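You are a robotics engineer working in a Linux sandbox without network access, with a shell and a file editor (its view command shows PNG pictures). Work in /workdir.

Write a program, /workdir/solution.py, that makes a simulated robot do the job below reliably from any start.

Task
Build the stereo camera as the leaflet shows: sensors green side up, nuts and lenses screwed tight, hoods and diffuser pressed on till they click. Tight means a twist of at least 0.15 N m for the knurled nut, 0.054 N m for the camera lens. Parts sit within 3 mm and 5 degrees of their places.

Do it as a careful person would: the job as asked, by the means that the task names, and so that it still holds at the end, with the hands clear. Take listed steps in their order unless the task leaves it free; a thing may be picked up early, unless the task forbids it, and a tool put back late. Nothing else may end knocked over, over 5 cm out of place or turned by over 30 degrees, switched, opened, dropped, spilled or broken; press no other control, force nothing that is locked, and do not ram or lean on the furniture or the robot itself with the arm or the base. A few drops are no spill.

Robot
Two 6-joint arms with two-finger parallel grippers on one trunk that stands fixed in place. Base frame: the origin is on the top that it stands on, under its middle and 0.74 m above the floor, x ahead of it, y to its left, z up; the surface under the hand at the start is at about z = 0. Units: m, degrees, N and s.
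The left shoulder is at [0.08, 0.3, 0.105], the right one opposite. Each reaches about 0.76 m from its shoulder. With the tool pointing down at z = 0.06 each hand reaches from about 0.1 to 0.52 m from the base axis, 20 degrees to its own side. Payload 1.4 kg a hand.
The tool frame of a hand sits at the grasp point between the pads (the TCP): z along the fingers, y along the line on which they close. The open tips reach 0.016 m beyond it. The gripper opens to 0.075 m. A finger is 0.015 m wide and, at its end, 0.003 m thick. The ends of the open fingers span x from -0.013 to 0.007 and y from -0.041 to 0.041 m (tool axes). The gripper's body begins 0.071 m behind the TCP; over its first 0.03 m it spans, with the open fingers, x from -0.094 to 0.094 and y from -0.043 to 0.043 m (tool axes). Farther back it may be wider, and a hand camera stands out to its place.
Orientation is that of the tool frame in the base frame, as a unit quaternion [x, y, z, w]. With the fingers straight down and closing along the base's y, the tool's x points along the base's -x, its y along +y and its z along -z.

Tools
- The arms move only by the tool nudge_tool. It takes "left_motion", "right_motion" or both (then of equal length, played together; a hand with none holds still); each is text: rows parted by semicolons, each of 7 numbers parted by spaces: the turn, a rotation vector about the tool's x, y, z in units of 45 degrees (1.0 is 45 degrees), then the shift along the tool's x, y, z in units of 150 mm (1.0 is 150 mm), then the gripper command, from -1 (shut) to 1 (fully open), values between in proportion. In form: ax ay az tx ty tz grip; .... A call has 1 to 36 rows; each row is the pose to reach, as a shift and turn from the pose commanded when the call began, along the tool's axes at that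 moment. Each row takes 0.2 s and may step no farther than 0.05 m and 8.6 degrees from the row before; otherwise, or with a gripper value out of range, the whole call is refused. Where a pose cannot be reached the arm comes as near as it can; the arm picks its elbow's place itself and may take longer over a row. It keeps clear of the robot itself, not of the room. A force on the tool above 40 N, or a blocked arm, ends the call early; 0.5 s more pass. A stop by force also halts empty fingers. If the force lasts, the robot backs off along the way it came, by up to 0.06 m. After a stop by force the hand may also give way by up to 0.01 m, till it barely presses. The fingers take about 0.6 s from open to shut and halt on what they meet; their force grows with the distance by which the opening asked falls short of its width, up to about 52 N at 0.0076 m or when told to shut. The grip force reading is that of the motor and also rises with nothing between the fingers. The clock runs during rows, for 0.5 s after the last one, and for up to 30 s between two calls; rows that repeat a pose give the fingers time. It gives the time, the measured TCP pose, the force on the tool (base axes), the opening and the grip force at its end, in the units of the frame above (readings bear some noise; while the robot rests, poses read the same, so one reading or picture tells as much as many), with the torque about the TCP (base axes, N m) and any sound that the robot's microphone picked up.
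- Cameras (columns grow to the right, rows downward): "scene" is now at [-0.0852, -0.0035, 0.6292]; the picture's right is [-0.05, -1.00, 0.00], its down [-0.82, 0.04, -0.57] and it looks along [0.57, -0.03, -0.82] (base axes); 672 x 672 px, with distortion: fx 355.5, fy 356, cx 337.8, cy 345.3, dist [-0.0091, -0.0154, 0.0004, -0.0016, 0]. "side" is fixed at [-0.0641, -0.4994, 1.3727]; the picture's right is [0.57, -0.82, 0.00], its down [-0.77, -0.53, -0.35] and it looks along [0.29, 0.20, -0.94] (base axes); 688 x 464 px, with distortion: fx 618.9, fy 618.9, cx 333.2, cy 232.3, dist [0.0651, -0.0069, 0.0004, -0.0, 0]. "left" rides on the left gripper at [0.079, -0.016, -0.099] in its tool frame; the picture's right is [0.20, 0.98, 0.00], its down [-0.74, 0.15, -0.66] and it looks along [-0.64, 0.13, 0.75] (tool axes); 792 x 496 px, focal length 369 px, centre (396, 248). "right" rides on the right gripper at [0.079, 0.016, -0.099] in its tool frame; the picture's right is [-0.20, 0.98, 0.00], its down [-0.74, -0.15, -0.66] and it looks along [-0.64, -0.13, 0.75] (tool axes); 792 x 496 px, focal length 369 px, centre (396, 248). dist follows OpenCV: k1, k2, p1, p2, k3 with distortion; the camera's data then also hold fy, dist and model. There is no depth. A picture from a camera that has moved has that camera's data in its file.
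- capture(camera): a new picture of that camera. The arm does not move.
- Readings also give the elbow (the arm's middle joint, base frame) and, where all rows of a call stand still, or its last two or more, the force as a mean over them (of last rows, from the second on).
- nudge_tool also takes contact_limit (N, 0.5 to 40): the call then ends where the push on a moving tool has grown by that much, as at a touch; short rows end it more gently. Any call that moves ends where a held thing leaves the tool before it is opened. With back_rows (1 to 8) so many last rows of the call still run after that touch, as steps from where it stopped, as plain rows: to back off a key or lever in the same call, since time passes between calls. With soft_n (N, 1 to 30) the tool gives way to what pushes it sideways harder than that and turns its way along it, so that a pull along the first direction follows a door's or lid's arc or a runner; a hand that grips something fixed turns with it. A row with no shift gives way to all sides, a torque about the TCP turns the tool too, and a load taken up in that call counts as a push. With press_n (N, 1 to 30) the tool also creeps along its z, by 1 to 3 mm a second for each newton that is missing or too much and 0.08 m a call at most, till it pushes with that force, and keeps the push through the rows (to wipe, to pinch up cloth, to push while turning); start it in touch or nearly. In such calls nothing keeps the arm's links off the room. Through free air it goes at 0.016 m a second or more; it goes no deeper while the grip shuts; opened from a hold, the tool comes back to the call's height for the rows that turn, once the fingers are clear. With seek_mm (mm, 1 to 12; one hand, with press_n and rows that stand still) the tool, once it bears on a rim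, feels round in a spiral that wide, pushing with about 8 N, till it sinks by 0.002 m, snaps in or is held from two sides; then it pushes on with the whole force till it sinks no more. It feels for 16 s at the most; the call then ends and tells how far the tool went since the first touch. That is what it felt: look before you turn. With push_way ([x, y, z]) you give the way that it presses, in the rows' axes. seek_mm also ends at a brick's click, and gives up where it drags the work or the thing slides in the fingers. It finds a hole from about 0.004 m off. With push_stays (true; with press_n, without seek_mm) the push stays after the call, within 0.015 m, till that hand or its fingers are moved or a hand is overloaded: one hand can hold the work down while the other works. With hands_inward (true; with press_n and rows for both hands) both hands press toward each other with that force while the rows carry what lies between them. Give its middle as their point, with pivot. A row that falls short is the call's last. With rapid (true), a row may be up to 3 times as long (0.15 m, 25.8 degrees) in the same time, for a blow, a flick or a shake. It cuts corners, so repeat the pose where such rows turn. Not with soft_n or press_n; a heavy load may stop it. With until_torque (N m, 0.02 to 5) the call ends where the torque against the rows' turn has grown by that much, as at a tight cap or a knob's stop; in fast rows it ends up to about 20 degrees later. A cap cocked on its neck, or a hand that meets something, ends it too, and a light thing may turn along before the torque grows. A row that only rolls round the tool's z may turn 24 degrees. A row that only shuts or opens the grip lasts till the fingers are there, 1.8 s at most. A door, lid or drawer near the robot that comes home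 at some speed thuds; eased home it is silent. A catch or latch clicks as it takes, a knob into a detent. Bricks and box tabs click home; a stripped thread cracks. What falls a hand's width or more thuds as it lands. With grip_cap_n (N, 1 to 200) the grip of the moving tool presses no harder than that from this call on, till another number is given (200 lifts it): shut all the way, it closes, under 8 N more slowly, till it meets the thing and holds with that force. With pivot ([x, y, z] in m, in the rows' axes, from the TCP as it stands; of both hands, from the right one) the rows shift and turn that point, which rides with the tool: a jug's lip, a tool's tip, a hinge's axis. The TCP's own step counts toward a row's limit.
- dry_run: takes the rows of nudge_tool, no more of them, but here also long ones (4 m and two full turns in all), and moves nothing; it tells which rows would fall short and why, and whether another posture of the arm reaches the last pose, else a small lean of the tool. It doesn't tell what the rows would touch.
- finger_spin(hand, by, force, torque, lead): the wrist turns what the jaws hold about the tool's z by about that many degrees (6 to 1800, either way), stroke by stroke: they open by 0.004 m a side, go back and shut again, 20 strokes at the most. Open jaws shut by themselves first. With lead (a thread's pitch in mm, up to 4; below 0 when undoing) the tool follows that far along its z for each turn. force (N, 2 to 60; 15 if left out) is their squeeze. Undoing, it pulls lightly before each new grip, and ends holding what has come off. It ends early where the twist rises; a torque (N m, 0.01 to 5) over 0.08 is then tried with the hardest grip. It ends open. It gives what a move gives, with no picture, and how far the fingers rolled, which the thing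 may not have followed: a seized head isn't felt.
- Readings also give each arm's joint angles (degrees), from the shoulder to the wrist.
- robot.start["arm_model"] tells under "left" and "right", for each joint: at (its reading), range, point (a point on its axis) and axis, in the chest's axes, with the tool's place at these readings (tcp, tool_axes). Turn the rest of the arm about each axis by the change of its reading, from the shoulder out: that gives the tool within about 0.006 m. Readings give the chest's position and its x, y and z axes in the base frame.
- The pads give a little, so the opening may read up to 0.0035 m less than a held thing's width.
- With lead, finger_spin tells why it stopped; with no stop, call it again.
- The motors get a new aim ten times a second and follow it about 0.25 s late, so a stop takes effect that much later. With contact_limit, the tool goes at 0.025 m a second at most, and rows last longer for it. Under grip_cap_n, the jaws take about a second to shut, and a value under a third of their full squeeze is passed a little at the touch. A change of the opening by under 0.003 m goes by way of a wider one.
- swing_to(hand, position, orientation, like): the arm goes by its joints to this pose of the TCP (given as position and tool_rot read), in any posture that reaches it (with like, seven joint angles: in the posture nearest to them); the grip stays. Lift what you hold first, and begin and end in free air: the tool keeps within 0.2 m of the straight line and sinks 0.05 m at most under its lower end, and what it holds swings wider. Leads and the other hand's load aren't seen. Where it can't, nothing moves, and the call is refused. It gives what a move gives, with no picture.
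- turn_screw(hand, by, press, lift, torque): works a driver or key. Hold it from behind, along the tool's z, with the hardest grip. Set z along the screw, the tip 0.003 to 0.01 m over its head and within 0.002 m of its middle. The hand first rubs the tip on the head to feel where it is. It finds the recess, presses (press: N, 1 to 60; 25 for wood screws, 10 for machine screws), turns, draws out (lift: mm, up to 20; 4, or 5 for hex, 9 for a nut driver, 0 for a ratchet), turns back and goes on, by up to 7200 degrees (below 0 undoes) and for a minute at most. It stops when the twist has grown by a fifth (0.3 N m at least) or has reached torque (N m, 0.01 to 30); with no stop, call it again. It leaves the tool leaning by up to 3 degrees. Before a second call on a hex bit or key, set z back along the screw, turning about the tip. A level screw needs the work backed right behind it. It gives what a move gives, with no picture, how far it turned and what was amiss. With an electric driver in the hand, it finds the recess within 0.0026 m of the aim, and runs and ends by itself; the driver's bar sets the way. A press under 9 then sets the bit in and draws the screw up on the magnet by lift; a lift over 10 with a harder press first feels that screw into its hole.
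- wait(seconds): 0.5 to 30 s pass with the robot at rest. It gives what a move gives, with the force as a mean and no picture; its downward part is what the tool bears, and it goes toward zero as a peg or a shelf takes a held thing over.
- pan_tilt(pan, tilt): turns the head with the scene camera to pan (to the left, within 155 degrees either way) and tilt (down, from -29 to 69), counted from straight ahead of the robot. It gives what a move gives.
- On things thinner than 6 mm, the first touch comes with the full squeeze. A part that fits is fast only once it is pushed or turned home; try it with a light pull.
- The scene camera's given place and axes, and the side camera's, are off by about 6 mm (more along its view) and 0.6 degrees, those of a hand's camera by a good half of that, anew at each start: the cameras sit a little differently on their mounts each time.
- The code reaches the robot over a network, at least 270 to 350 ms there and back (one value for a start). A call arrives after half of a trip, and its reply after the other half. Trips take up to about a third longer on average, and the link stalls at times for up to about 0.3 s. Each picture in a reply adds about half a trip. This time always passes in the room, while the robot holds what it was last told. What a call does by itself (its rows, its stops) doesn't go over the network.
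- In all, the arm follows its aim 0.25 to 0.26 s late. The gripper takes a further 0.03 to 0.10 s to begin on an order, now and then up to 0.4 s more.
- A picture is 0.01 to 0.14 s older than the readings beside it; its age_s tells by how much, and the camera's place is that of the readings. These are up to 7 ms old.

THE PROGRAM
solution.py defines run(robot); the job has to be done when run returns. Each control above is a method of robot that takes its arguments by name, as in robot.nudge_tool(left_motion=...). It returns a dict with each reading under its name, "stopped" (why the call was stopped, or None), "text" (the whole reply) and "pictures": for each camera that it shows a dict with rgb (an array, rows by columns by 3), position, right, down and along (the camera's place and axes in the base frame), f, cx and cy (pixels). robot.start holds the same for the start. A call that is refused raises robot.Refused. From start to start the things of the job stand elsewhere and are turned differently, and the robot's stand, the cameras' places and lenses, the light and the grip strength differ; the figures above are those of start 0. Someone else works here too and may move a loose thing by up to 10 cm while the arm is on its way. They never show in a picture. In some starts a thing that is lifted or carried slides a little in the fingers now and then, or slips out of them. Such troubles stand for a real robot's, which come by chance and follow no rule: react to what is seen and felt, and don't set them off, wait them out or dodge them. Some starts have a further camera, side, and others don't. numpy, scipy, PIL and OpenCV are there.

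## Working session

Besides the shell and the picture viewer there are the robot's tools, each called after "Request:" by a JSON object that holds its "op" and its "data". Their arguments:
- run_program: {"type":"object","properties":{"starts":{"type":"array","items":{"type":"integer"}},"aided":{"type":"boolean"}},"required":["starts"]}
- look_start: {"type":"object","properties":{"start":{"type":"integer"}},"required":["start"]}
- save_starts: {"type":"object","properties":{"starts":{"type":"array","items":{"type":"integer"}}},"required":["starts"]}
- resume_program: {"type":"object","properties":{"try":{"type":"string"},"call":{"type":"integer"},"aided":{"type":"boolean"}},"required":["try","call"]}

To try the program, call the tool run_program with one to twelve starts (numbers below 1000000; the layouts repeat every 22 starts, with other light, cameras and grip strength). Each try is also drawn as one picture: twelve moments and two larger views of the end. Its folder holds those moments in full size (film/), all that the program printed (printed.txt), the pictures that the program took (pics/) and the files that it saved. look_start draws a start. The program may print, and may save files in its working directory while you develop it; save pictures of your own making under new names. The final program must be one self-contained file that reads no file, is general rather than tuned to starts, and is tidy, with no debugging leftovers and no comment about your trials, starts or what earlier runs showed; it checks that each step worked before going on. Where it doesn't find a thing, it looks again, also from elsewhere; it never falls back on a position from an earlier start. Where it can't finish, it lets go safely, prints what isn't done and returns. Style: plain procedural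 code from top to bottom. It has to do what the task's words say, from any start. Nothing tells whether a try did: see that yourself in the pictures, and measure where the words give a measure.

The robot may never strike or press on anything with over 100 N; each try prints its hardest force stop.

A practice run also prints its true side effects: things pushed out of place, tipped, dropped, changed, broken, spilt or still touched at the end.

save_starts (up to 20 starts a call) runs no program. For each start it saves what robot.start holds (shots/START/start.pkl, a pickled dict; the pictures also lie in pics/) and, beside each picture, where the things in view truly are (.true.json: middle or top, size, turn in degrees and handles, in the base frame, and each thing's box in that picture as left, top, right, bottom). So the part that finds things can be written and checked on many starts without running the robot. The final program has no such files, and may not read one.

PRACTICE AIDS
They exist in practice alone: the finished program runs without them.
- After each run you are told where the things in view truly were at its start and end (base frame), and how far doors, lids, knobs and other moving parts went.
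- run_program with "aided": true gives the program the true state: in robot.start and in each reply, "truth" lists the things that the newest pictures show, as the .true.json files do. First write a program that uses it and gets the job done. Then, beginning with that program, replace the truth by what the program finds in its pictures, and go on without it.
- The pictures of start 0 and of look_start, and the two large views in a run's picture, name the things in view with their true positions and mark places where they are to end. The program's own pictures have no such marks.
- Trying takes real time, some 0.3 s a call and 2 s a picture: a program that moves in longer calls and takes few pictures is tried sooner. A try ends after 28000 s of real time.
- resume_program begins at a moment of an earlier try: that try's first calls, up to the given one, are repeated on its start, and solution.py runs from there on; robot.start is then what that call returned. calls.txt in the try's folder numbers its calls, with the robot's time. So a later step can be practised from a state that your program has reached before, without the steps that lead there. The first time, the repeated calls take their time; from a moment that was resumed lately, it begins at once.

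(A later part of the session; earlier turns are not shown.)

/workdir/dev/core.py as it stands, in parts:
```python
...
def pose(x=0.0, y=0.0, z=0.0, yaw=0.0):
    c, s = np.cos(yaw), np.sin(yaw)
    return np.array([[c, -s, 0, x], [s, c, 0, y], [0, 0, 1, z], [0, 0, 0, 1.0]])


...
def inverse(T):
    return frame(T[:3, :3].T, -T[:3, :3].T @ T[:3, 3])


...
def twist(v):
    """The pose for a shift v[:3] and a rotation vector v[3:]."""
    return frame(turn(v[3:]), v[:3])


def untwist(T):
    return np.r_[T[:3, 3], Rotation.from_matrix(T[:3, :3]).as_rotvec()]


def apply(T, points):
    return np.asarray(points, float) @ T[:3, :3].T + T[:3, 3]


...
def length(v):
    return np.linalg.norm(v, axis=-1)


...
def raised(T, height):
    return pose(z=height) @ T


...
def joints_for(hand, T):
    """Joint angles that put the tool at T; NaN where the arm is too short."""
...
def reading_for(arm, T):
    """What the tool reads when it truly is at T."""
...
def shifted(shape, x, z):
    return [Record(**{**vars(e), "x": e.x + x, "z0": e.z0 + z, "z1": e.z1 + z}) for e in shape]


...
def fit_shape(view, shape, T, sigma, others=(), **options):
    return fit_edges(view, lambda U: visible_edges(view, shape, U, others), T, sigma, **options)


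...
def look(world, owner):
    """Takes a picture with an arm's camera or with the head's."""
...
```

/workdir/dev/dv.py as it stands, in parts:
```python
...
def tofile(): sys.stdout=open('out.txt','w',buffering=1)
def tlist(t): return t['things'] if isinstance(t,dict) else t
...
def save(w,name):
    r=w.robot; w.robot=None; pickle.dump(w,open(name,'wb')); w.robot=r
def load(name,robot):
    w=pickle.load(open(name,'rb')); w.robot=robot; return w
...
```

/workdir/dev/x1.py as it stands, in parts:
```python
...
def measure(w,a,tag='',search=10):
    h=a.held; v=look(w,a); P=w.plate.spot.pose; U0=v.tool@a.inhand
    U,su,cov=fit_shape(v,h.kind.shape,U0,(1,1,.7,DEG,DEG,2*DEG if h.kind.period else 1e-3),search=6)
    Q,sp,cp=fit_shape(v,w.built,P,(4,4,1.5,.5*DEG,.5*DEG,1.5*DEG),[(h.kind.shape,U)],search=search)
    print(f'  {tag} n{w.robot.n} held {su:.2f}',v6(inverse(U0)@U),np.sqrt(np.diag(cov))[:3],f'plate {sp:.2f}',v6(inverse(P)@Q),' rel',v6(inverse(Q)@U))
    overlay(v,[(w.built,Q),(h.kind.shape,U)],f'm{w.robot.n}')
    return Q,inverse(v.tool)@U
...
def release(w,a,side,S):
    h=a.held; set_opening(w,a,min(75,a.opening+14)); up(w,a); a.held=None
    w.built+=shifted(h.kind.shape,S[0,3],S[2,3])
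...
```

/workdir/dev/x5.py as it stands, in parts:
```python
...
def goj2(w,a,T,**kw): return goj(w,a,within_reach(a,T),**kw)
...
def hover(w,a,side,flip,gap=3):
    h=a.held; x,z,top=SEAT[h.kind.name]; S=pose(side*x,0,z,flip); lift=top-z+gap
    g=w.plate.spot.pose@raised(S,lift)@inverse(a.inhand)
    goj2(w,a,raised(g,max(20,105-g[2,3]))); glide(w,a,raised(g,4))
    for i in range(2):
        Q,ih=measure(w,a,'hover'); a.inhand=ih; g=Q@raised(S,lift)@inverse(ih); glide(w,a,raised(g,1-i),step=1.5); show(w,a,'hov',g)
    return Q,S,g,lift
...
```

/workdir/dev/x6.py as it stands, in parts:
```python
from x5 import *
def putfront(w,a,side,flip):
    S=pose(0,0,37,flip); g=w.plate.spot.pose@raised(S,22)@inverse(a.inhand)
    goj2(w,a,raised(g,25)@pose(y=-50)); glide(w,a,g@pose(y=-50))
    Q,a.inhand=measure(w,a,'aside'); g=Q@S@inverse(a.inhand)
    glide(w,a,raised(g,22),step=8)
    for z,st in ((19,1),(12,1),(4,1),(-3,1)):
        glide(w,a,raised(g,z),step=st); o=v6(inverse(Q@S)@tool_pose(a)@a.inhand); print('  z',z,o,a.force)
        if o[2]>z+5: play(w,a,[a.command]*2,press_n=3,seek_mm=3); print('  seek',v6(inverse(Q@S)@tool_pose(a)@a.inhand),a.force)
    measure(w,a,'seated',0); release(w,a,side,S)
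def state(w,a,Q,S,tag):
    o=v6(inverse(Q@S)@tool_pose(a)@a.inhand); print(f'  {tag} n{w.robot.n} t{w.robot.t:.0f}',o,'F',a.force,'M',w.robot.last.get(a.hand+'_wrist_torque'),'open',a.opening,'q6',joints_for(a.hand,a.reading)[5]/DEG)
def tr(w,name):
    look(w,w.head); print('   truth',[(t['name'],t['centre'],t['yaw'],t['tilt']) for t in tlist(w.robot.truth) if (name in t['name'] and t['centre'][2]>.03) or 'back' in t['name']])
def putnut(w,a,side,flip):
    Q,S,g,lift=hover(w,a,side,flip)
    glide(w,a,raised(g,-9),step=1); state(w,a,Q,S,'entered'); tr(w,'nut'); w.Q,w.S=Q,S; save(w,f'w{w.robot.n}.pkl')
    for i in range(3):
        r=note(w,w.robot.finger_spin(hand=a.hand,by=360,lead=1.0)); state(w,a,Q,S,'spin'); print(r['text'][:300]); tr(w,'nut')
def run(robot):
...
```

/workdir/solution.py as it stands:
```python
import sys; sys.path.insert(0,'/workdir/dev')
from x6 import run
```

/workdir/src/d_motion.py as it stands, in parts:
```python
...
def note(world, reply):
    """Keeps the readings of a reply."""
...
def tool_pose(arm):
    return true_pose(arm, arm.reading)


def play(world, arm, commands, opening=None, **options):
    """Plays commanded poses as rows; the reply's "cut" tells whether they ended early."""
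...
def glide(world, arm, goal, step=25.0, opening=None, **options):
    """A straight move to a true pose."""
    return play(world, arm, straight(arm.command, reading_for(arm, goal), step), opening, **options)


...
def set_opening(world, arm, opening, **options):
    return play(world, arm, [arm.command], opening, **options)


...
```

View /workdir/view/a.png

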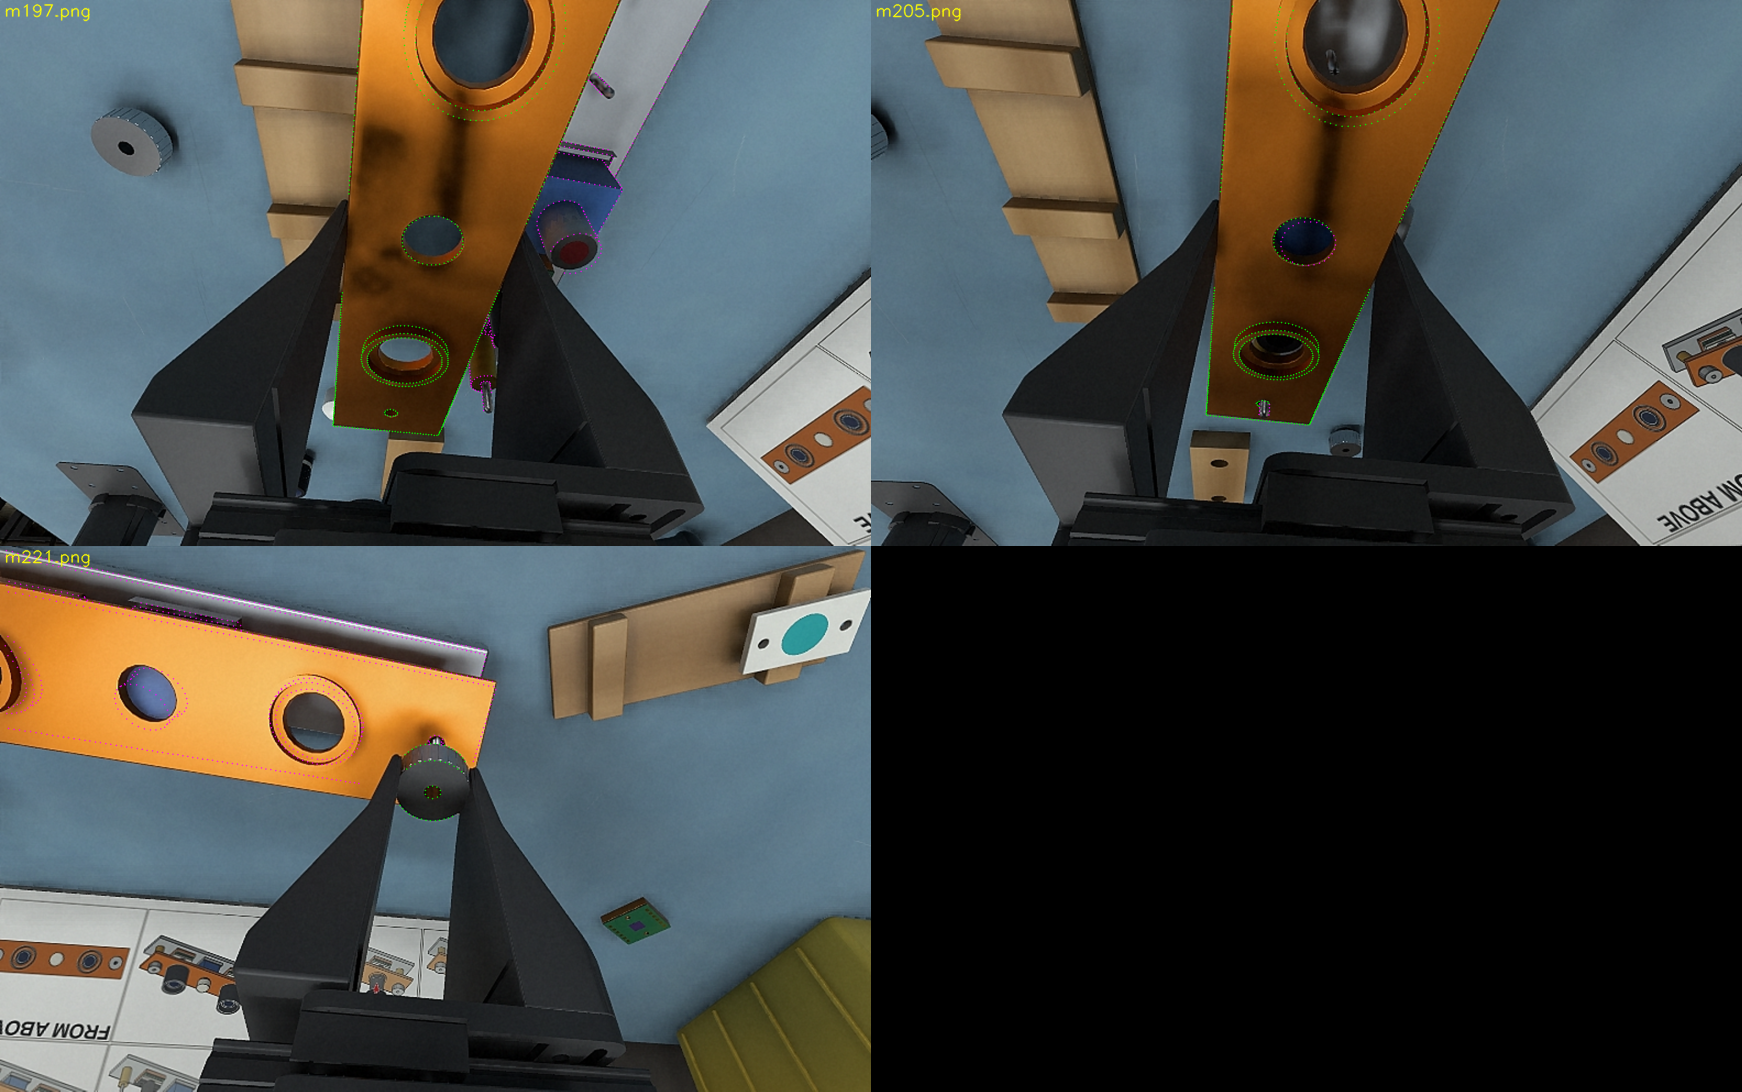

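```bash
cd /workdir/dev; python - <<'E'
s=open('x6.py').read()
s=s.replace("def putfront","""def resync(w,a):
    T=a.reading; note(w,w.robot.swing_to(hand=a.hand,position=list(T[:3,3]/1000),orientation=list(Rotation.from_matrix(T[:3,:3]).as_quat()))); a.command=T; print('  resync',v6(inverse(T)@a.reading),w.robot.t)
def kick(w,a,g,n=3):
    for i in range(n):
        G=reading_for(a,g); e=untwist(inverse(a.reading)@G); o=apply(a.reading,(0,0,TIP))-apply(G,(0,0,TIP)); print('   kick',o)
        if length(o[:2])<.6: break
        play(w,a,[G@twist(e*(1+.4*i))]*2+[G])
def putfront""")
s=s.replace("""    goj2(w,a,raised(g,25)@pose(y=-50)); glide(w,a,g@pose(y=-50))
""","""    goj2(w,a,raised(g,30)@pose(y=-50)); print('sag',(a.reading-a.command)[:3,3]); glide(w,a,raised(g,12)@pose(y=-50),step=6); print('sag',(a.reading-a.command)[:3,3]); a.command=raised(a.command,a.reading[2,3]-a.command[2,3])
""").replace("glide(w,a,raised(g,22),step=8)","glide(w,a,raised(g,30),step=8); glide(w,a,raised(g,22),step=1.5); kick(w,a,raised(g,22))")
s=s.replace("measure(w,a,'seated',0); release(w,a,side,S)","measure(w,a,'seated',0); release(w,a,side,S); resync(w,a)")
s=s.replace("    glide(w,a,raised(g,-9),step=1); state","    kick(w,a,g); glide(w,a,raised(g,-9),step=1); state").replace("print(r['text'][:300]); ","print({k:v for k,v in r.items() if k not in w.robot.start and k!='truth'}); ")
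open('x6.py','w').write(s)
E
```

```text
(no output)
```

Request:
{"op": "resume_program", "data": {"try": "011_start13", "call": 181, "aided": true}}

```text
start 13: the program ran to its end; ended at 461 s after 58 calls; force stops 0; side effects: cam front is still touched; picture: runs/014_start13/film.png
truly, at the start (base frame, m): camera back plate middle [0.376, 0.136, 0.027], turned -93.0 degrees; sensor board middle [0.543, 0.423, 0.004], turned 53.0 degrees; light filter middle [0.329, 0.385, 0.016], turned -68.0 degrees; lens holder middle [0.244, 0.306, 0.012], turned -14.0 degrees; brass spacer middle [0.469, 0.31, 0.015], turned 29.0 degrees; light filter middle [0.356, 0.316, 0.016], turned -68.0 degrees; lens holder middle [0.31, 0.518, 0.012], turned -32.0 degrees; brass spacer middle [0.49, -0.074, 0.015], turned 149.0 degrees; blue projector middle [0.495, 0.258, 0.023], turned 61.0 degrees; orange front plate middle [0.276, 0.133, 0.019], turned -87.0 degrees; knurled nut middle [0.207, 0.133, 0.008], turned 87.0 degrees; camera lens middle [0.474, -0.028, 0.017], turned -144.0 degrees; lens hood middle [0.31, -0.272, 0.018], turned -125.0 degrees; knurled nut middle [0.44, -0.083, 0.008], turned 127.0 degrees; camera lens middle [0.247, -0.153, 0.017], turned -40.0 degrees; lens hood middle [0.457, -0.182, 0.018], turned 127.0 degrees
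truly, at the end (base frame, m): camera back plate middle [0.367, 0.138, 0.027], turned -101.0 degrees; sensor board middle [0.543, 0.423, 0.004], turned 53.0 degrees; light filter middle [0.329, 0.385, 0.016], turned -68.0 degrees; lens holder middle [0.355, 0.079, 0.032], turned -101.0 degrees; brass spacer middle [0.387, 0.244, 0.023], turned 12.0 degrees; sensor board middle [0.356, 0.079, 0.012], turned 79.0 degrees; lens holder middle [0.31, 0.518, 0.012], turned -32.0 degrees; blue projector middle [0.367, 0.138, 0.031], turned 169.0 degrees; orange front plate middle [0.367, 0.137, 0.042], turned -101.0 degrees; knurled nut middle [0.388, 0.244, 0.052], turned 149.0 degrees; camera lens middle [0.474, -0.028, 0.017], turned -144.0 degrees; lens hood middle [0.31, -0.272, 0.018], turned -125.0 degrees; knurled nut middle [0.44, -0.083, 0.008], turned 127.0 degrees; camera lens middle [0.247, -0.153, 0.017], turned -40.0 degrees; lens hood middle [0.457, -0.182, 0.018], turned 127.0 degrees; white diffuser middle [0.286, -0.055, 0.009], turned -170.0 degrees
```

```bash
cd /workdir/runs/014_start13; cut -c1-420 out.txt | grep -v -E "refit|at grasp|shut|^{"; ls *.pkl
```

```text
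== front plate 0 left 0.6224590774765901 0.0 0.0 n 181
 close front plate 0.9201451905626135 [-0.62  0.33  0.02 -0.17 -0.08 -0.01]
 gripped 0.8932874354561101 [-0.51  0.21  0.38 -0.21  0.08  0.06]
sag [-2.46  1.34 -5.84]
sag [-0.76  1.01 -3.05]
  aside n197 held 0.91 [-0.05 -0.03  0.07 -0.08  0.01  0.  ] [0.11 0.04 0.13] plate 0.82 [-2.15 -0.86  1.99 -0.97  0.49  0.38]  rel [  0.04 -50.82  65.28   0.57  -0.61  -0.21]
   kick [-2.13 -2.14 -1.02]
   kick [-0.16 -1.02 -1.02]
   kick [ 0.06 -0.4  -1.22]
  z 19 [-0.16 -1.24 17.79 -0.34  0.08  0.12] [ 0.2  0.1 -1.2]
  z 12 [ 0.29 -0.74 11.35 -0.09 -0.16  0.12] [-0.2  0.7 -1.2]
  z 4 [ 0.95 -0.82  3.27  0.07 -0.15 -0.04] [ 0.4  0.6 -1.3]
  z -3 [ 0.2   0.12 -1.44 -0.1  -0.15  0.12] [ 0.4 -0.2  2.1]
  seated n206 held 0.87 [ 0.02  0.01 -0.03 -0.05 -0.11 -0.  ] [0.11 0.04 0.14] plate 0.71 [ 3.14  0.93 -5.61  0.    1.22  0.16]  rel [-5.93 -0.29 43.48 -1.07 -1.07  0.27]
  resync [-0.69  0.16  0.08 -0.08 -0.08  0.  ] 296.9
   truth [('camera back plate', [0.377, 0.136, 0.027], -93.0, 0), ('orange front plate', [0.377, 0.136, 0.042], -93.0, 0)]
== nut -1 left 5.278915122352791 239.99999999999997 209.99999999999997 n 210
 close nut 0.9186046511627907 [ 0.03  0.29  0.23 -0.02 -0.07  0.  ]
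 gripped 0.9636363636363636 [-0.09  0.06  0.35  0.32  0.58 -0.  ]
  hover n227 held 0.96 [ 0.04  0.12  0.19 -0.31  0.18 -0.  ] [0.14 0.22 0.27] plate 0.85 [-0.42 -0.25  0.08  0.42 -0.08  0.38]  rel [-107.46    1.47   64.04    0.28    0.5  -150.15]
  hov n228 t321 tip off [ 0.58 -0.14  2.3 ] [-0.03 -0.28 -0.13] cmd-read [-0.51  0.12 -1.25] F [-0.2 -0.5  0.5] open 22.9
  hover n229 held 0.96 [-0.   -0.02 -0.01 -0.02  0.01 -0.  ] [0.14 0.22 0.27] plate 0.87 [-0.4  -0.17  0.06  0.43 -0.06  0.38]  rel [-107.65    0.68   59.65    0.24    0.37 -150.18]
  hov n230 t323 tip off [ 0.78 -0.59  1.68] [-0.06 -0.4  -0.25] cmd-read [-0.68  0.55 -1.6 ] F [0.3 0.  0.1] open 22.9
   kick [ 0.79 -0.57  1.6 ]
   kick [-0.43 -0.03  0.4 ]
  entered n232 t327 [-0.99  0.2   7.74 -0.23  0.19 -0.02] F [ 1.6 -0.3 -0.1] M [-0.02, -0.01, 0.02] open 22.9 q6 4.493550897926477
   truth [('camera back plate', [0.377, 0.136, 0.027], -93.0, 0), ('knurled nut', [0.383, 0.243, 0.057], 117.0, 0)]
   !! 234 finger_spin None {'fingers rolled': 360.0, 'strokes': 4}
  spin n234 t362 [-1.72 -1.27  0.48 -0.53  0.38  2.04] F [-0.9  0.  -0.1] M [-0.03, -0.02, 0.01] open 56.300000000000004 q6 6.289057561677054
   truth [('camera back plate', [0.377, 0.136, 0.027], -93.0, 0), ('knurled nut', [0.384, 0.244, 0.053], 121.0, 0)]
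   !! 236 finger_spin None {'fingers rolled': 360.0, 'strokes': 4}
  spin n236 t393 [-1.6  -0.93 -4.96 -0.73  0.76  3.3 ] F [0.4 0.3 0. ] M [0.0, -0.03, 0.03] open 36.5 q6 7.325574567593223
   truth [('camera back plate', [0.377, 0.136, 0.027], -93.0, 0), ('knurled nut', [0.384, 0.244, 0.053], 126.0, 0)]
   !! 238 finger_spin None {'fingers rolled': 360.0, 'strokes': 5}
  spin n238 t460 [ 6.73 -4.69 -2.52 -3.23 -0.2   1.61] F [0.6 1.8 1. ] M [-0.01, -0.03, 0.01] open 74.2 q6 5.577453768362742
   truth [('camera back plate', [0.367, 0.138, 0.027], -101.0, 0), ('knurled nut', [0.388, 0.244, 0.052], 149.0, 0)]
log.pkl
w209.pkl
w210.pkl
w233.pkl
w239.pkl
```

```bash
cd /workdir/dev; cat > x7.py <<'E'
from x6 import *
def spinrows(T,a0,a1,step):
    n=int(np.ceil(abs(a1-a0)/step)); return [T@pose(yaw=(a0+(a1-a0)*k/n)*DEG) for k in range(1,n+1)]
def arc(w,a,T,a0,a1,step,**kw):
    return play(w,a,[reading_for(a,U) for U in spinrows(T,a0,a1,step)],**kw)
def nutz(w,a,Q,S,kind='nut'):
    v=look(w,a); k=KINDS[kind]; Q2,sp,_=fit_shape(v,w.built,Q,(4,4,1,.4*DEG,.4*DEG,2*DEG),[(k.shape,Q@raised(S,5))],search=10)
    U,su,_=max([fit_shape(v,k.shape,Q2@raised(S,z),(.2,.2,3,.3*DEG,.3*DEG,1e-3)) for z in (0,2,4,6,8)],key=lambda f:f[1]); print(f'     seen {sp:.2f} plate',v6(inverse(Q)@Q2),f'{su:.2f} part',v6(inverse(Q2@S)@U)[:3]); return Q2
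def run(robot):
    tofile(); R=Rec(robot); R.n=233; w=load('/workdir/runs/014_start13/w233.pkl',R); a=w.arms['left']; Q,S=w.Q,w.S
    try:
        g=Q@S@inverse(a.inhand)
        glide(w,a,raised(g,-1),step=1); state(w,a,Q,S,'pushed'); nutz(w,a,Q,S); tr(w,'nut')
        z=3
        T=raised(g,z); q6=joints_for('left',a.command)[5]/DEG; print('q6',q6)
        glide(w,a,T); arc(w,a,T,0,90,8); state(w,a,Q,S,'first'); Q=nutz(w,a,Q,S); tr(w,'nut')
        for i in range(8):
            set_opening(w,a,36); T=Q@raised(S,z)@inverse(a.inhand); glide(w,a,T@pose(yaw=90*DEG)); arc(w,a,T,90,-90,8); state(w,a,Q,S,'back'); set_opening(w,a,0,grip_cap_n=20); state(w,a,Q,S,'shut')
            for b in (-90,0):
                r=arc(w,a,T,b,b+90,8,until_torque=0.2); state(w,a,Q,S,'stroke')
                if r['cut']: break
            Q=nutz(w,a,Q,S); tr(w,'nut'); z=max(0,z-.4)
            if r['cut']: break
        w.Q=Q; save(w,f'w{R.n}.pkl')
    finally: pickle.dump(w.robot.log,open('log.pkl','wb'))
E
sed -i 's/x6/x7/' ../solution.py
```

```text
(no output)
```

Request:
{"op": "resume_program", "data": {"try": "014_start13", "call": 233, "aided": true}}

```text
start 13: the program ran to its end; ended at 478 s after 71 calls; force stops 0; side effects: cam nut0 is still touched; picture: runs/015_start13/film.png
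truly, at the start (base frame, m): camera back plate middle [0.376, 0.136, 0.027], turned -93.0 degrees; sensor board middle [0.543, 0.423, 0.004], turned 53.0 degrees; light filter middle [0.329, 0.385, 0.016], turned -68.0 degrees; lens holder middle [0.244, 0.306, 0.012], turned -14.0 degrees; brass spacer middle [0.469, 0.31, 0.015], turned 29.0 degrees; light filter middle [0.356, 0.316, 0.016], turned -68.0 degrees; lens holder middle [0.31, 0.518, 0.012], turned -32.0 degrees; brass spacer middle [0.49, -0.074, 0.015], turned 149.0 degrees; blue projector middle [0.495, 0.258, 0.023], turned 61.0 degrees; orange front plate middle [0.276, 0.133, 0.019], turned -87.0 degrees; knurled nut middle [0.207, 0.133, 0.008], turned 87.0 degrees; camera lens middle [0.474, -0.028, 0.017], turned -144.0 degrees; lens hood middle [0.31, -0.272, 0.018], turned -125.0 degrees; knurled nut middle [0.44, -0.083, 0.008], turned 127.0 degrees; camera lens middle [0.247, -0.153, 0.017], turned -40.0 degrees; lens hood middle [0.457, -0.182, 0.018], turned 127.0 degrees
truly, at the end (base frame, m): camera back plate middle [0.378, 0.136, 0.027], turned -94.0 degrees; sensor board middle [0.543, 0.423, 0.004], turned 53.0 degrees; light filter middle [0.329, 0.385, 0.016], turned -68.0 degrees; lens holder middle [0.374, 0.076, 0.032], turned -94.0 degrees; brass spacer middle [0.384, 0.244, 0.023], turned 19.0 degrees; sensor board middle [0.374, 0.076, 0.012], turned 86.0 degrees; lens holder middle [0.31, 0.518, 0.012], turned -32.0 degrees; blue projector middle [0.378, 0.136, 0.031], turned 176.0 degrees; orange front plate middle [0.378, 0.136, 0.042], turned -93.0 degrees; knurled nut middle [0.384, 0.244, 0.051], turned 45.0 degrees; camera lens middle [0.474, -0.028,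 0.017], turned -144.0 degrees; lens hood middle [0.31, -0.272, 0.018], turned -125.0 degrees; knurled nut middle [0.44, -0.083, 0.008], turned 127.0 degrees; camera lens middle [0.247, -0.153, 0.017], turned -40.0 degrees; lens hood middle [0.457, -0.182, 0.018], turned 127.0 degrees; white diffuser middle [0.286, -0.055, 0.009], turned -170.0 degrees
```

```bash
cd /workdir/runs/015_start13; cut -c1-220 out.txt | sed 's/camera back plate//; s/knurled//; s/\(\.[0-9]\)[0-9]\{6,\}/\1/g'; ls *.pkl
```

```text
  pushed n234 t330 [-0.54 -0.36  4.94 -0.29  0.09 -0.02] F [0.7 1.  3.7] M [-0.05, 0.19, -0.01] open 22.9 q6 4.4
     seen 0.90 plate [ 0.26  0.44 -0.1   0.08 -0.06 -0.23] 1.00 part [-0.16  0.05  5.6 ]
   truth [('', [0.377, 0.136, 0.027], -93.0, 0), (' nut', [0.383, 0.244, 0.054], 117.0, 0)]
q6 4.3
  first n238 t335 [ -0.48  -1.19   5.09   1.07   0.56 -89.16] F [-1.2 -1.1  4. ] M [0.01, -0.18, 0.0] open 22.9 q6 -76.8
     seen 0.76 plate [ 0.44  1.03 -0.02 -0.2  -0.07 -0.32] 0.96 part [-0.06 -0.36  5.11]
   truth [('', [0.377, 0.136, 0.027], -93.0, 0), (' nut', [0.383, 0.244, 0.054], 28.0, 0)]
  back n243 t344 [-2.35 -0.19  1.81 -0.94 -0.22 89.54] F [0.6 0.3 0.5] M [-0.05, 0.02, -0.04] open 35.7 q6 87.1
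  shut n244 t346 [-1.53  1.65  2.15 -0.84 -0.57 89.61] F [-0.8  0.7  0.1] M [0.0, 0.0, -0.01] open 23.2 q6 87.2
  stroke n245 t349 [ 1.17  2.61  2.32  0.73 -0.05  0.52] F [ 0.9 -0.5 -0.3] M [0.06, 0.02, -0.02] open 23.2 q6 4.4
  stroke n246 t352 [  1.6   -0.02   2.02   1.33   0.17 -89.31] F [ 1.1 -0.8  1.1] M [-0.01, -0.01, 0.05] open 23.2 q6 -77.3
     seen 0.70 plate [ 0.32 -0.53 -0.15 -0.02 -0.03 -0.1 ] 1.00 part [-0.02 -0.28  4.75]
   truth [('', [0.377, 0.136, 0.027], -93.0, 0), (' nut', [0.383, 0.244, 0.054], -150.0, 0)]
  back n251 t361 [-1.88  0.64  1.55 -0.82 -0.44 89.31] F [ 3.7 -0.4  0.2] M [-0.01, 0.0, -0.03] open 36.0 q6 86.7
  shut n252 t364 [-0.87  0.8   1.97 -0.82 -0.44 89.88] F [-1.7  0.   0.1] M [-0.03, 0.0, 0.04] open 23.2 q6 87.2
  stroke n253 t367 [0.54 2.28 1.87 0.34 0.01 0.39] F [-1.8  1.5 -0.2] M [-0.12, -0.01, 0.07] open 23.2 q6 4.4
  stroke n254 t371 [  2.51  -0.8    1.42   1.44   0.34 -89.38] F [-1.9  0.2 -0.2] M [0.03, 0.02, 0.07] open 23.2 q6 -77.7
     seen 0.68 plate [ 0.13  0.31  0.15  0.03 -0.05 -0.03] 0.93 part [ 0.02 -0.23  4.4 ]
   truth [('', [0.377, 0.136, 0.027], -93.0, 0), (' nut', [0.383, 0.244, 0.053], 33.0, 0)]
  back n259 t380 [-1.56 -0.14  0.89 -0.86 -0.5  89.42] F [ 1.  -0.3 -0.2] M [0.01, -0.01, -0.02] open 36.0 q6 86.7
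  shut n260 t382 [-1.29  1.29  1.   -0.86 -0.49 89.67] F [-1.  -0.9  0.2] M [0.02, -0.01, -0.02] open 23.2 q6 87.0
  stroke n261 t385 [ 1.28  2.78  1.26  0.64 -0.21  0.43] F [ 0.3 -1.3  0.1] M [0.01, 0.03, 0.02] open 22.9 q6 4.3
  stroke n262 t389 [  2.27  -0.29   0.85   1.53   0.14 -89.34] F [-1.7  0.9 -0.2] M [-0.01, -0.01, 0.02] open 22.9 q6 -77.5
     seen 0.72 plate [-0.07 -0.27 -0.16 -0.   -0.03 -0.04] 0.98 part [-0.   -0.25  4.03]
   truth [('', [0.377, 0.136, 0.027], -93.0, 0), (' nut', [0.383, 0.244, 0.053], -140.0, 0)]
  back n267 t398 [-1.52 -0.06  1.18 -0.99 -0.15 89.63] F [1.9 0.6 0.5] M [0.0, 0.05, -0.05] open 35.7 q6 86.9
  shut n268 t400 [-0.9   0.47  1.36 -0.95 -0.32 89.87] F [ 1.6  0.3 -0.1] M [0.01, 0.08, -0.01] open 22.9 q6 87.1
  stroke n269 t404 [1.34 2.16 1.14 0.43 0.13 1.04] F [-0.1 -1.1  0.6] M [0.16, 0.05, 0.06] open 22.9 q6 4.6
  stroke n270 t407 [  1.76  -0.74   0.94   1.66   0.33 -89.06] F [ 0.1 -0.8  0.7] M [0.05, -0.13, 0.0] open 22.9 q6 -77.4
     seen 0.74 plate [ 0.24  0.18  0.44 -0.1  -0.05 -0.06] 0.95 part [-0.01 -0.28  3.56]
   truth [('', [0.377, 0.136, 0.027], -93.0, 0), (' nut', [0.384, 0.244, 0.053], 42.0, 0)]
  back n275 t416 [-0.86  0.37 -0.46 -0.81 -0.36 89.2 ] F [-0.6  0.4  0. ] M [0.0, 0.03, 0.0] open 35.7 q6 86.3
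  shut n276 t418 [-0.62  0.85  0.29 -0.86 -0.18 89.84] F [0.2 0.2 0.7] M [-0.01, -0.04, 0.0] open 22.9 q6 86.9
  stroke n277 t421 [1.34 1.88 0.28 0.32 0.14 1.09] F [-0.7 -1.3 -0.3] M [0.14, 0.04, 0.05] open 22.9 q6 4.6
  stroke n278 t424 [  1.94  -0.41   0.28   1.63   0.36 -89.09] F [ 0.2 -1.3  0.7] M [0.05, -0.16, 0.09] open 22.9 q6 -77.5
     seen 0.72 plate [-0.11 -0.14 -0.13 -0.01  0.03 -0.06] 0.93 part [-0.01 -0.28  3.14]
   truth [('', [0.377, 0.136, 0.027], -93.0, 0), (' nut', [0.384, 0.244, 0.052], -137.0, 0)]
  back n283 t433 [-1.91 -0.15 -0.57 -0.78 -0.34 89.57] F [2.3 0.  0.1] M [-0.01, 0.02, -0.02] open 35.7 q6 86.7
  shut n284 t435 [-0.65  0.7  -0.07 -0.84 -0.45 89.9 ] F [ 1.7 -0.3  0.7] M [-0.01, -0.02, 0.04] open 22.9 q6 86.9
  stroke n285 t439 [ 1.85  1.65 -0.25  0.37  0.01  0.69] F [-2.8  0.1 -0.3] M [-0.01, -0.01, 0.01] open 22.9 q6 4.2
  stroke n286 t442 [  1.96  -0.74  -0.31   1.49   0.16 -89.35] F [ 1.1 -1.7  1.7] M [0.0, 0.06, 0.05] open 22.9 q6 -77.7
     seen 0.72 plate [-0.03  0.05  0.01  0.11  0.01 -0.09] 0.98 part [ 0.03 -0.21  2.73]
   truth [('', [0.377, 0.136, 0.027], -93.0, 0), (' nut', [0.384, 0.244, 0.052], 44.0, 0)]
  back n291 t451 [-1.56 -0.83 -0.15 -0.9  -0.23 89.67] F [0.3 0.1 0.7] M [-0.04, -0.01, -0.02] open 35.7 q6 86.6
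  shut n292 t453 [-0.73  0.52 -0.28 -0.91 -0.5  89.91] F [ 0.4 -0.6  0. ] M [0.03, -0.03, -0.03] open 22.9 q6 86.9
  stroke n293 t456 [ 1.41  1.85 -0.3   0.52 -0.2   0.55] F [-4.  -1.5 -1.4] M [-0.06, -0.06, 0.04] open 22.9 q6 4.1
  stroke n294 t460 [  1.79  -0.72  -0.44   1.56   0.37 -89.19] F [ 0.7 -0.8  0.6] M [0.03, -0.12, 0.02] open 22.9 q6 -77.7
     seen 0.72 plate [-0.59  0.19  0.04  0.03  0.01 -0.06] 0.93 part [ 0.04 -0.21  2.34]
   truth [('', [0.377, 0.136, 0.027], -94.0, 0), (' nut', [0.384, 0.244, 0.051], -136.0, 0)]
  back n299 t468 [-1.4  -1.11 -0.92 -0.88 -0.27 89.57] F [-0.8  0.2 -0.9] M [0.01, -0.04, -0.03] open 35.7 q6 86.3
  shut n300 t471 [-1.62  0.92 -0.92 -0.94 -0.37 89.73] F [ 1.7 -0.5 -0.6] M [-0.03, 0.12, 0.02] open 22.5 q6 86.7
  stroke n301 t474 [ 0.33  1.42 -1.03  0.52  0.2   0.95] F [-1.  -0.8 -0.1] M [0.13, -0.03, 0.02] open 22.5 q6 4.3
  stroke n302 t477 [  1.15  -0.82  -1.25   1.27   0.57 -89.21] F [-1.6 -0.5  1.1] M [0.0, -0.16, 0.05] open 22.5 q6 -77.9
     seen 0.74 plate [-0.18  0.62 -0.27 -0.04  0.03 -0.07] 0.87 part [-0.   -0.29  1.94]
   truth [('', [0.378, 0.136, 0.027], -94.0, 0), (' nut', [0.384, 0.244, 0.051], 45.0, 0)]
log.pkl
w304.pkl
```

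```bash
cd /workdir/dev; cat > x8.py <<'E'
from x7 import *
def fast(w,a,a0,a1,step=23,**kw): return play(w,a,spinrows(a.command@pose(yaw=-a0*DEG),a0,a1,step),**kw)
def run(robot):
    tofile(); R=Rec(robot); R.n=304; w=load('/workdir/runs/015_start13/w304.pkl',R); a=w.arms['left']; Q,S=w.Q,w.S; z=1.5
    try:
        for i in range(5):
            set_opening(w,a,36); T=Q@raised(S,z)@inverse(a.inhand); fast(w,a,90,-90); glide(w,a,T@pose(yaw=-90*DEG)); state(w,a,Q,S,'back'); set_opening(w,a,0,grip_cap_n=30); state(w,a,Q,S,'shut')
            if i<4: r=fast(w,a,-90,90,23 if i<2 else 15); state(w,a,Q,S,'stroke'); Q=nutz(w,a,Q,S); tr(w,'nut')
        w.Q=Q; save(w,f'w{R.n}.pkl')
        for b in range(-90,90,10):
            play(w,a,[reading_for(a,U) for U in spinrows(T,b,b+10,5)]+[reading_for(a,T@pose(yaw=(b+10)*DEG))]*2); state(w,a,Q,S,f'tight {b+10}'); print('       ',[(t['yaw']) for t in tlist(R.truth) if ('nut' in t['name'] and t['centre'][2]>.03) or 'back' in t['name']])
        print(R.last['text'][:900]); nutz(w,a,Q,S)
    finally: pickle.dump(w.robot.log,open('log.pkl','wb'))
E
sed -i 's/x7/x8/' ../solution.py
```

```text
(no output)
```

Request:
{"op": "resume_program", "data": {"try": "015_start13", "call": 304, "aided": true}}

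```text
start 13: the program ran to its end; ended at 555 s after 51 calls; force stops 0; side effects: cam nut0 is still touched; picture: runs/016_start13/film.png
truly, at the start (base frame, m): camera back plate middle [0.376, 0.136, 0.027], turned -93.0 degrees; sensor board middle [0.543, 0.423, 0.004], turned 53.0 degrees; light filter middle [0.329, 0.385, 0.016], turned -68.0 degrees; lens holder middle [0.244, 0.306, 0.012], turned -14.0 degrees; brass spacer middle [0.469, 0.31, 0.015], turned 29.0 degrees; light filter middle [0.356, 0.316, 0.016], turned -68.0 degrees; lens holder middle [0.31, 0.518, 0.012], turned -32.0 degrees; brass spacer middle [0.49, -0.074, 0.015], turned 149.0 degrees; blue projector middle [0.495, 0.258, 0.023], turned 61.0 degrees; orange front plate middle [0.276, 0.133, 0.019], turned -87.0 degrees; knurled nut middle [0.207, 0.133, 0.008], turned 87.0 degrees; camera lens middle [0.474, -0.028, 0.017], turned -144.0 degrees; lens hood middle [0.31, -0.272, 0.018], turned -125.0 degrees; knurled nut middle [0.44, -0.083, 0.008], turned 127.0 degrees; camera lens middle [0.247, -0.153, 0.017], turned -40.0 degrees; lens hood middle [0.457, -0.182, 0.018], turned 127.0 degrees
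truly, at the end (base frame, m): camera back plate middle [0.374, 0.135, 0.027], turned -92.0 degrees; sensor board middle [0.543, 0.423, 0.004], turned 53.0 degrees; light filter middle [0.329, 0.385, 0.016], turned -68.0 degrees; lens holder middle [0.372, 0.076, 0.032], turned -92.0 degrees; brass spacer middle [0.377, 0.243, 0.022], turned 21.0 degrees; sensor board middle [0.372, 0.075, 0.012], turned 88.0 degrees; light filter middle [0.372, 0.075, 0.018], turned -92.0 degrees; lens holder middle [0.31, 0.518, 0.012], turned -32.0 degrees; blue projector middle [0.374, 0.136, 0.031], turned 178.0 degrees; orange front plate middle [0.374, 0.136, 0.041], turned -92.0 degrees; knurled nut middle [0.377, 0.243, 0.049], turned 77.0 degrees; camera lens middle [0.474, -0.028, 0.017], turned -144.0 degrees; lens hood middle [0.31, -0.272, 0.018], turned -125.0 degrees; knurled nut middle [0.44, -0.083, 0.008], turned 127.0 degrees; camera lens middle [0.247, -0.153, 0.017], turned -40.0 degrees; lens hood middle [0.457, -0.182, 0.018], turned 127.0 degrees
```

```bash
cd /workdir/runs/016_start13; cut -c1-220 out.txt | sed 's/camera back plate//; s/knurled//; s/\(\.[0-9]\)[0-9]\{6,\}/\1/g' | grep -v -E "^right|^chest|shut"; ls *.pkl
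```

```text
  back n307 t483 [-0.47 -2.03 -0.3  -1.26 -0.43 89.72] F [0.3 0.3 0. ] M [0.01, 0.0, -0.05] open 35.7 q6 86.4
  stroke n309 t487 [  0.35   0.53  -0.08   0.71   0.73 -89.47] F [ 2.  -0.4 -0.4] M [0.06, 0.07, 0.04] open 22.5 q6 -78.1
     seen 0.72 plate [ 0.42 -0.34  0.15  0.01 -0.02 -0.12] 0.98 part [-0.01 -0.28  1.46]
   truth [('', [0.378, 0.136, 0.027], -94.0, 0), (' nut', [0.385, 0.244, 0.05], -135.0, 0)]
  back n314 t492 [-1.4   0.02  0.03 -0.88 -0.51 89.59] F [ 0.7 -0.2 -0.1] M [0.02, 0.02, -0.03] open 35.4 q6 86.3
  stroke n316 t496 [  1.27  -0.82   0.18   0.9    0.76 -89.19] F [-0.3 -0.3  0. ] M [-0.03, -0.13, 0.03] open 22.5 q6 -78.2
     seen 0.72 plate [ 0.27 -0.12  0.26 -0.14 -0.06 -0.15] 0.94 part [ 0.02 -0.3   1.21]
   truth [('', [0.378, 0.136, 0.027], -94.0, 0), (' nut', [0.385, 0.244, 0.05], 45.0, 0)]
  back n321 t502 [-0.71  1.65  0.47 -0.88 -0.44 89.73] F [-1.3 -0.4 -0.4] M [0.0, 0.02, 0.02] open 36.8 q6 86.4
  stroke n323 t507 [  2.15  -0.88   0.81   1.19   0.13 -89.2 ] F [0.7 0.  0.4] M [-0.06, -0.14, 0.05] open 22.5 q6 -78.2
     seen 0.73 plate [ 0.09 -0.1  -0.16  0.01 -0.09 -0.01] 0.94 part [-0.03 -0.27  0.64]
   truth [('', [0.378, 0.136, 0.027], -94.0, 0), (' nut', [0.385, 0.244, 0.05], -135.0, 0)]
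  back n328 t512 [-1.35 -0.32  1.36 -0.87 -0.54 89.42] F [0.2 0.8 0.3] M [0.02, 0.0, -0.01] open 36.8 q6 85.9
  stroke n330 t518 [ -3.7    1.64   1.65  -0.03   1.75 -88.25] F [ 0.  -2.6  1.5] M [0.08, -0.04, 0.28] open 22.5 q6 -77.1
     seen 0.80 plate [-1.69  0.51 -0.24  0.08  0.31  0.03] 0.95 part [-0.08 -0.22  0.28]
   truth [('', [0.378, 0.136, 0.027], -94.0, 0), (' nut', [0.385, 0.244, 0.049], 81.0, 0)]
  back n335 t523 [-0.72  0.05 -0.66 -0.74 -0.69 89.88] F [ 1.3 -0.9  0.3] M [0.02, 0.02, -0.03] open 36.5 q6 86.3
  tight -80 n337 t526 [ 0.07  0.43  0.35 -0.88 -0.32 81.09] F [-0.4  0.3  0.2] M [-0.05, -0.09, 0.1] open 22.9 q6 77.6
        [-94.0, 81.0]
  tight -70 n338 t528 [ 0.43 -0.85  0.37 -0.95  0.11 71.22] F [-0.4  0.5  0.3] M [-0.02, -0.01, 0.06] open 22.3 q6 67.9
        [-94.0, 81.0]
  tight -60 n339 t530 [ 0.92 -2.13  0.27 -0.79  0.15 62.53] F [-0.7  0.4 -0.2] M [-0.08, -0.06, 0.26] open 22.5 q6 59.4
        [-94.0, 80.0]
  tight -50 n340 t532 [ 0.64 -3.59  0.24 -1.14  0.2  52.69] F [ 0.6 -0.1  0.4] M [0.08, 0.12, 0.21] open 22.5 q6 50.4
        [-94.0, 75.0]
  tight -40 n341 t533 [-0.05 -5.95  0.24 -1.36  0.43 41.88] F [ 0.9 -0.3 -0.9] M [0.02, 0.01, 0.15] open 22.0 q6 40.4
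        [-94.0, 75.0]
   !! 342 nudge_tool stopped in row 4 (left hand): the held thing left the tool; the commanded pose is now the measured one {}
  tight -30 n342 t535 [ -0.22 -11.86   0.28  -2.69   0.76  31.43] F [-1.1 -1.  -0.4] M [-0.02, -0.05, -0.02] open 0.0 q6 30.9
        [-93.0, 76.0]
  tight -20 n343 t537 [-0.21 -8.7   1.32 -1.75  0.87 20.92] F [ 0.2  1.2 -1.8] M [0.0, -0.01, -0.04] open 0.0 q6 21.3
        [-92.0, 77.0]
  tight -10 n344 t538 [-0.88 -8.62  1.33 -1.78  0.88 10.45] F [ 0.9  0.4 -0.9] M [-0.03, -0.02, -0.02] open 0.0 q6 12.0
        [-92.0, 77.0]
  tight 0 n345 t540 [-1.85 -8.    1.4  -1.34  0.77  0.59] F [ 0.7  0.9 -1.3] M [-0.03, -0.05, 0.02] open 0.0 q6 3.4
        [-92.0, 77.0]
  tight 10 n346 t542 [-2.68 -7.51  1.69 -1.19  1.07 -9.66] F [ 1.3 -0.5  0.7] M [-0.05, -0.03, 0.01] open 0.0 q6 -5.7
        [-92.0, 77.0]
  tight 20 n347 t543 [ -3.49  -7.3    1.59  -1.     0.96 -19.78] F [1.7 0.5 1. ] M [-0.01, -0.04, 0.02] open 0.0 q6 -14.5
        [-92.0, 77.0]
  tight 30 n348 t545 [ -4.25  -6.94   1.77  -1.05   1.11 -29.63] F [2.1 0.  0.2] M [-0.02, -0.03, -0.01] open 0.0 q6 -23.3
        [-92.0, 77.0]
  tight 40 n349 t546 [ -4.93  -6.55   1.58  -1.15   1.17 -39.42] F [1.6 0.1 0.1] M [0.02, -0.01, 0.02] open 0.0 q6 -32.0
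        [-92.0, 77.0]
  tight 50 n350 t548 [ -5.17  -5.5    1.55  -0.66   1.29 -49.64] F [ 2.1 -0.1 -1. ] M [-0.04, 0.01, -0.03] open 0.0 q6 -41.2
        [-92.0, 77.0]
  tight 60 n351 t550 [ -5.47  -5.07   1.4   -0.58   1.11 -59.86] F [1.5 0.4 0.6] M [-0.03, 0.0, 0.02] open 0.0 q6 -50.5
        [-92.0, 77.0]
  tight 70 n352 t551 [ -5.52  -4.12   1.25  -0.45   1.03 -69.66] F [ 1.8 -0.8  0.2] M [-0.04, 0.03, 0.01] open 0.0 q6 -59.5
        [-92.0, 77.0]
  tight 80 n353 t553 [ -5.19  -3.75   1.66  -0.33   1.1  -80.15] F [ 0.8 -0.6 -0.5] M [-0.03, 0.0, -0.03] open 0.0 q6 -69.4
        [-92.0, 77.0]
  tight 90 n354 t554 [ -5.09  -3.83   1.44  -0.15   1.27 -90.05] F [2.2 0.2 0.6] M [-0.03, 0.01, 0.03] open 0.0 q6 -79.1
        [-92.0, 77.0]
time: 554.3
left_position: [0.3925, 0.2433, 0.0634]
left_tool_rot: [0.74, 0.673, -0.019, -0.006]
left_ft_force: [2.2, 0.2, 0.6]
left_mean force: [2.19, -0.63, 0.55]
left_wrist_torque: [-0.03, 0.01, 0.03]
left_opening: 0.0
left_grip_force: 3.2
left_joint angles: [16.3, 18.5, 0.0, 97.0, 66.3, 88.5, -79.2]
left_elbow: [0.16, 0.271, 0.3552]
left joints allow a turn about the tool's z of: [30.0, -210.0]
head pan, tilt: [9.2, 54.7]
     seen 0.45 plate [ 4.53 -5.82  0.68 -0.02 -0.58  0.04] 0.36 part [ 0.1   0.17 -1.32]
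log.pkl
w336.pkl
```

```bash
cd /workdir/dev; cat > x9.py <<'E'
from x8 import *
def putlens(w,a,side,flip):
    R=w.robot; Q,S,g,lift=hover(w,a,side,flip); kick(w,a,g)
    glide(w,a,raised(g,-9),step=1); state(w,a,Q,S,'entered'); tr(w,'lens'); glide(w,a,raised(g,-13),step=1); state(w,a,Q,S,'pushed'); Q=nutz(w,a,Q,S,'lens'); tr(w,'lens')
    w.Q,w.S=Q,S; save(w,f'w{R.n}.pkl')
    z=v6(inverse(Q@S)@tool_pose(a)@a.inhand)[2]; T=Q@raised(S,z-2)@inverse(a.inhand)
    glide(w,a,T); q6=joints_for(a.hand,a.command)[5]/DEG; lo,hi=(q6-90)*1.09,(q6+85)*1.09; at=0
    for i in range(20):
        r=fast(w,a,at,hi,15,until_torque=0.08); state(w,a,Q,S,'stroke'); Q=nutz(w,a,Q,S,'lens'); tr(w,'camera lens')
        if r['cut']: break
        z-=.2; set_opening(w,a,40); T=Q@raised(S,z)@inverse(a.inhand); fast(w,a,hi,lo); glide(w,a,T@pose(yaw=lo*DEG)); set_opening(w,a,0,grip_cap_n=30); at=lo
    w.Q=Q; save(w,f'w{R.n}.pkl')
    for b in range(8):
        play(w,a,spinrows(a.command,0,5,5)*3); state(w,a,Q,S,f'tight'); print('       ',[(t['yaw']) for t in tlist(R.truth) if ('camera lens' in t['name'] and t['centre'][2]>.03) or 'back' in t['name']])
def run(robot):
    tofile(); R=Rec(robot); R.n=335; w=load('/workdir/runs/016_start13/w336.pkl',R); a=w.arms['left']; a.grip=36/37.5-1
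    try:
        up(w,a); a.held=None; w.built+=shifted(KINDS['nut'].shape,-108,42); resync(w,a)
        w.plate.spot=Record(pose=w.Q)
        do(w,'lens',1,range(0,360,30),putlens)
    finally: pickle.dump(w.robot.log,open('log.pkl','wb'))
E
sed -i 's/x8/x9/' ../solution.py; sed -i "s/max(\[fit_shape(v,k.shape,Q2@raised(S,z),(.2,.2,3,.3\*DEG,.3\*DEG,1e-3)) for z in (0,2,4,6,8)\]/max([fit_shape(v,k.shape,Q2@raised(S,z),(.2,.2,3,.3*DEG,.3*DEG,1e-3)) for z in (-4,-2,0,2,4,6,8)]/" x7.py
```

```text
(no output)
```

Request:
{"op": "resume_program", "data": {"try": "016_start13", "call": 335, "aided": true}}

```text
start 13: the program ran to its end; ended at 674 s after 97 calls; force stops 0; side effects: cam lens1 is still touched; picture: runs/017_start13/film.png
truly, at the start (base frame, m): camera back plate middle [0.376, 0.136, 0.027], turned -93.0 degrees; sensor board middle [0.543, 0.423, 0.004], turned 53.0 degrees; light filter middle [0.329, 0.385, 0.016], turned -68.0 degrees; lens holder middle [0.244, 0.306, 0.012], turned -14.0 degrees; brass spacer middle [0.469, 0.31, 0.015], turned 29.0 degrees; light filter middle [0.356, 0.316, 0.016], turned -68.0 degrees; lens holder middle [0.31, 0.518, 0.012], turned -32.0 degrees; brass spacer middle [0.49, -0.074, 0.015], turned 149.0 degrees; blue projector middle [0.495, 0.258, 0.023], turned 61.0 degrees; orange front plate middle [0.276, 0.133, 0.019], turned -87.0 degrees; knurled nut middle [0.207, 0.133, 0.008], turned 87.0 degrees; camera lens middle [0.474, -0.028, 0.017], turned -144.0 degrees; lens hood middle [0.31, -0.272, 0.018], turned -125.0 degrees; knurled nut middle [0.44, -0.083, 0.008], turned 127.0 degrees; camera lens middle [0.247, -0.153, 0.017], turned -40.0 degrees; lens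 hood middle [0.457, -0.182, 0.018], turned 127.0 degrees
truly, at the end (base frame, m): camera back plate middle [0.378, 0.136, 0.027], turned -94.0 degrees; sensor board middle [0.543, 0.423, 0.004], turned 53.0 degrees; light filter middle [0.329, 0.385, 0.016], turned -68.0 degrees; lens holder middle [0.374, 0.077, 0.033], turned -98.0 degrees; brass spacer middle [0.385, 0.244, 0.022], turned 19.0 degrees; sensor board middle [0.374, 0.076, 0.012], turned 86.0 degrees; light filter middle [0.374, 0.076, 0.018], turned -94.0 degrees; lens holder middle [0.31, 0.518, 0.012], turned -32.0 degrees; blue projector middle [0.378, 0.136, 0.031], turned 176.0 degrees; orange front plate middle [0.378, 0.137, 0.041], turned -94.0 degrees; knurled nut middle [0.385, 0.244, 0.049], turned 81.0 degrees; camera lens middle [0.474, -0.028, 0.017], turned -144.0 degrees; lens hood middle [0.31, -0.272, 0.018], turned -125.0 degrees; knurled nut middle [0.44, -0.083, 0.008], turned 127.0 degrees; camera lens middle [0.373, 0.077, 0.055], turned -128.0 degrees; lens hood middle [0.457, -0.182, 0.018], turned 127.0 degrees
```

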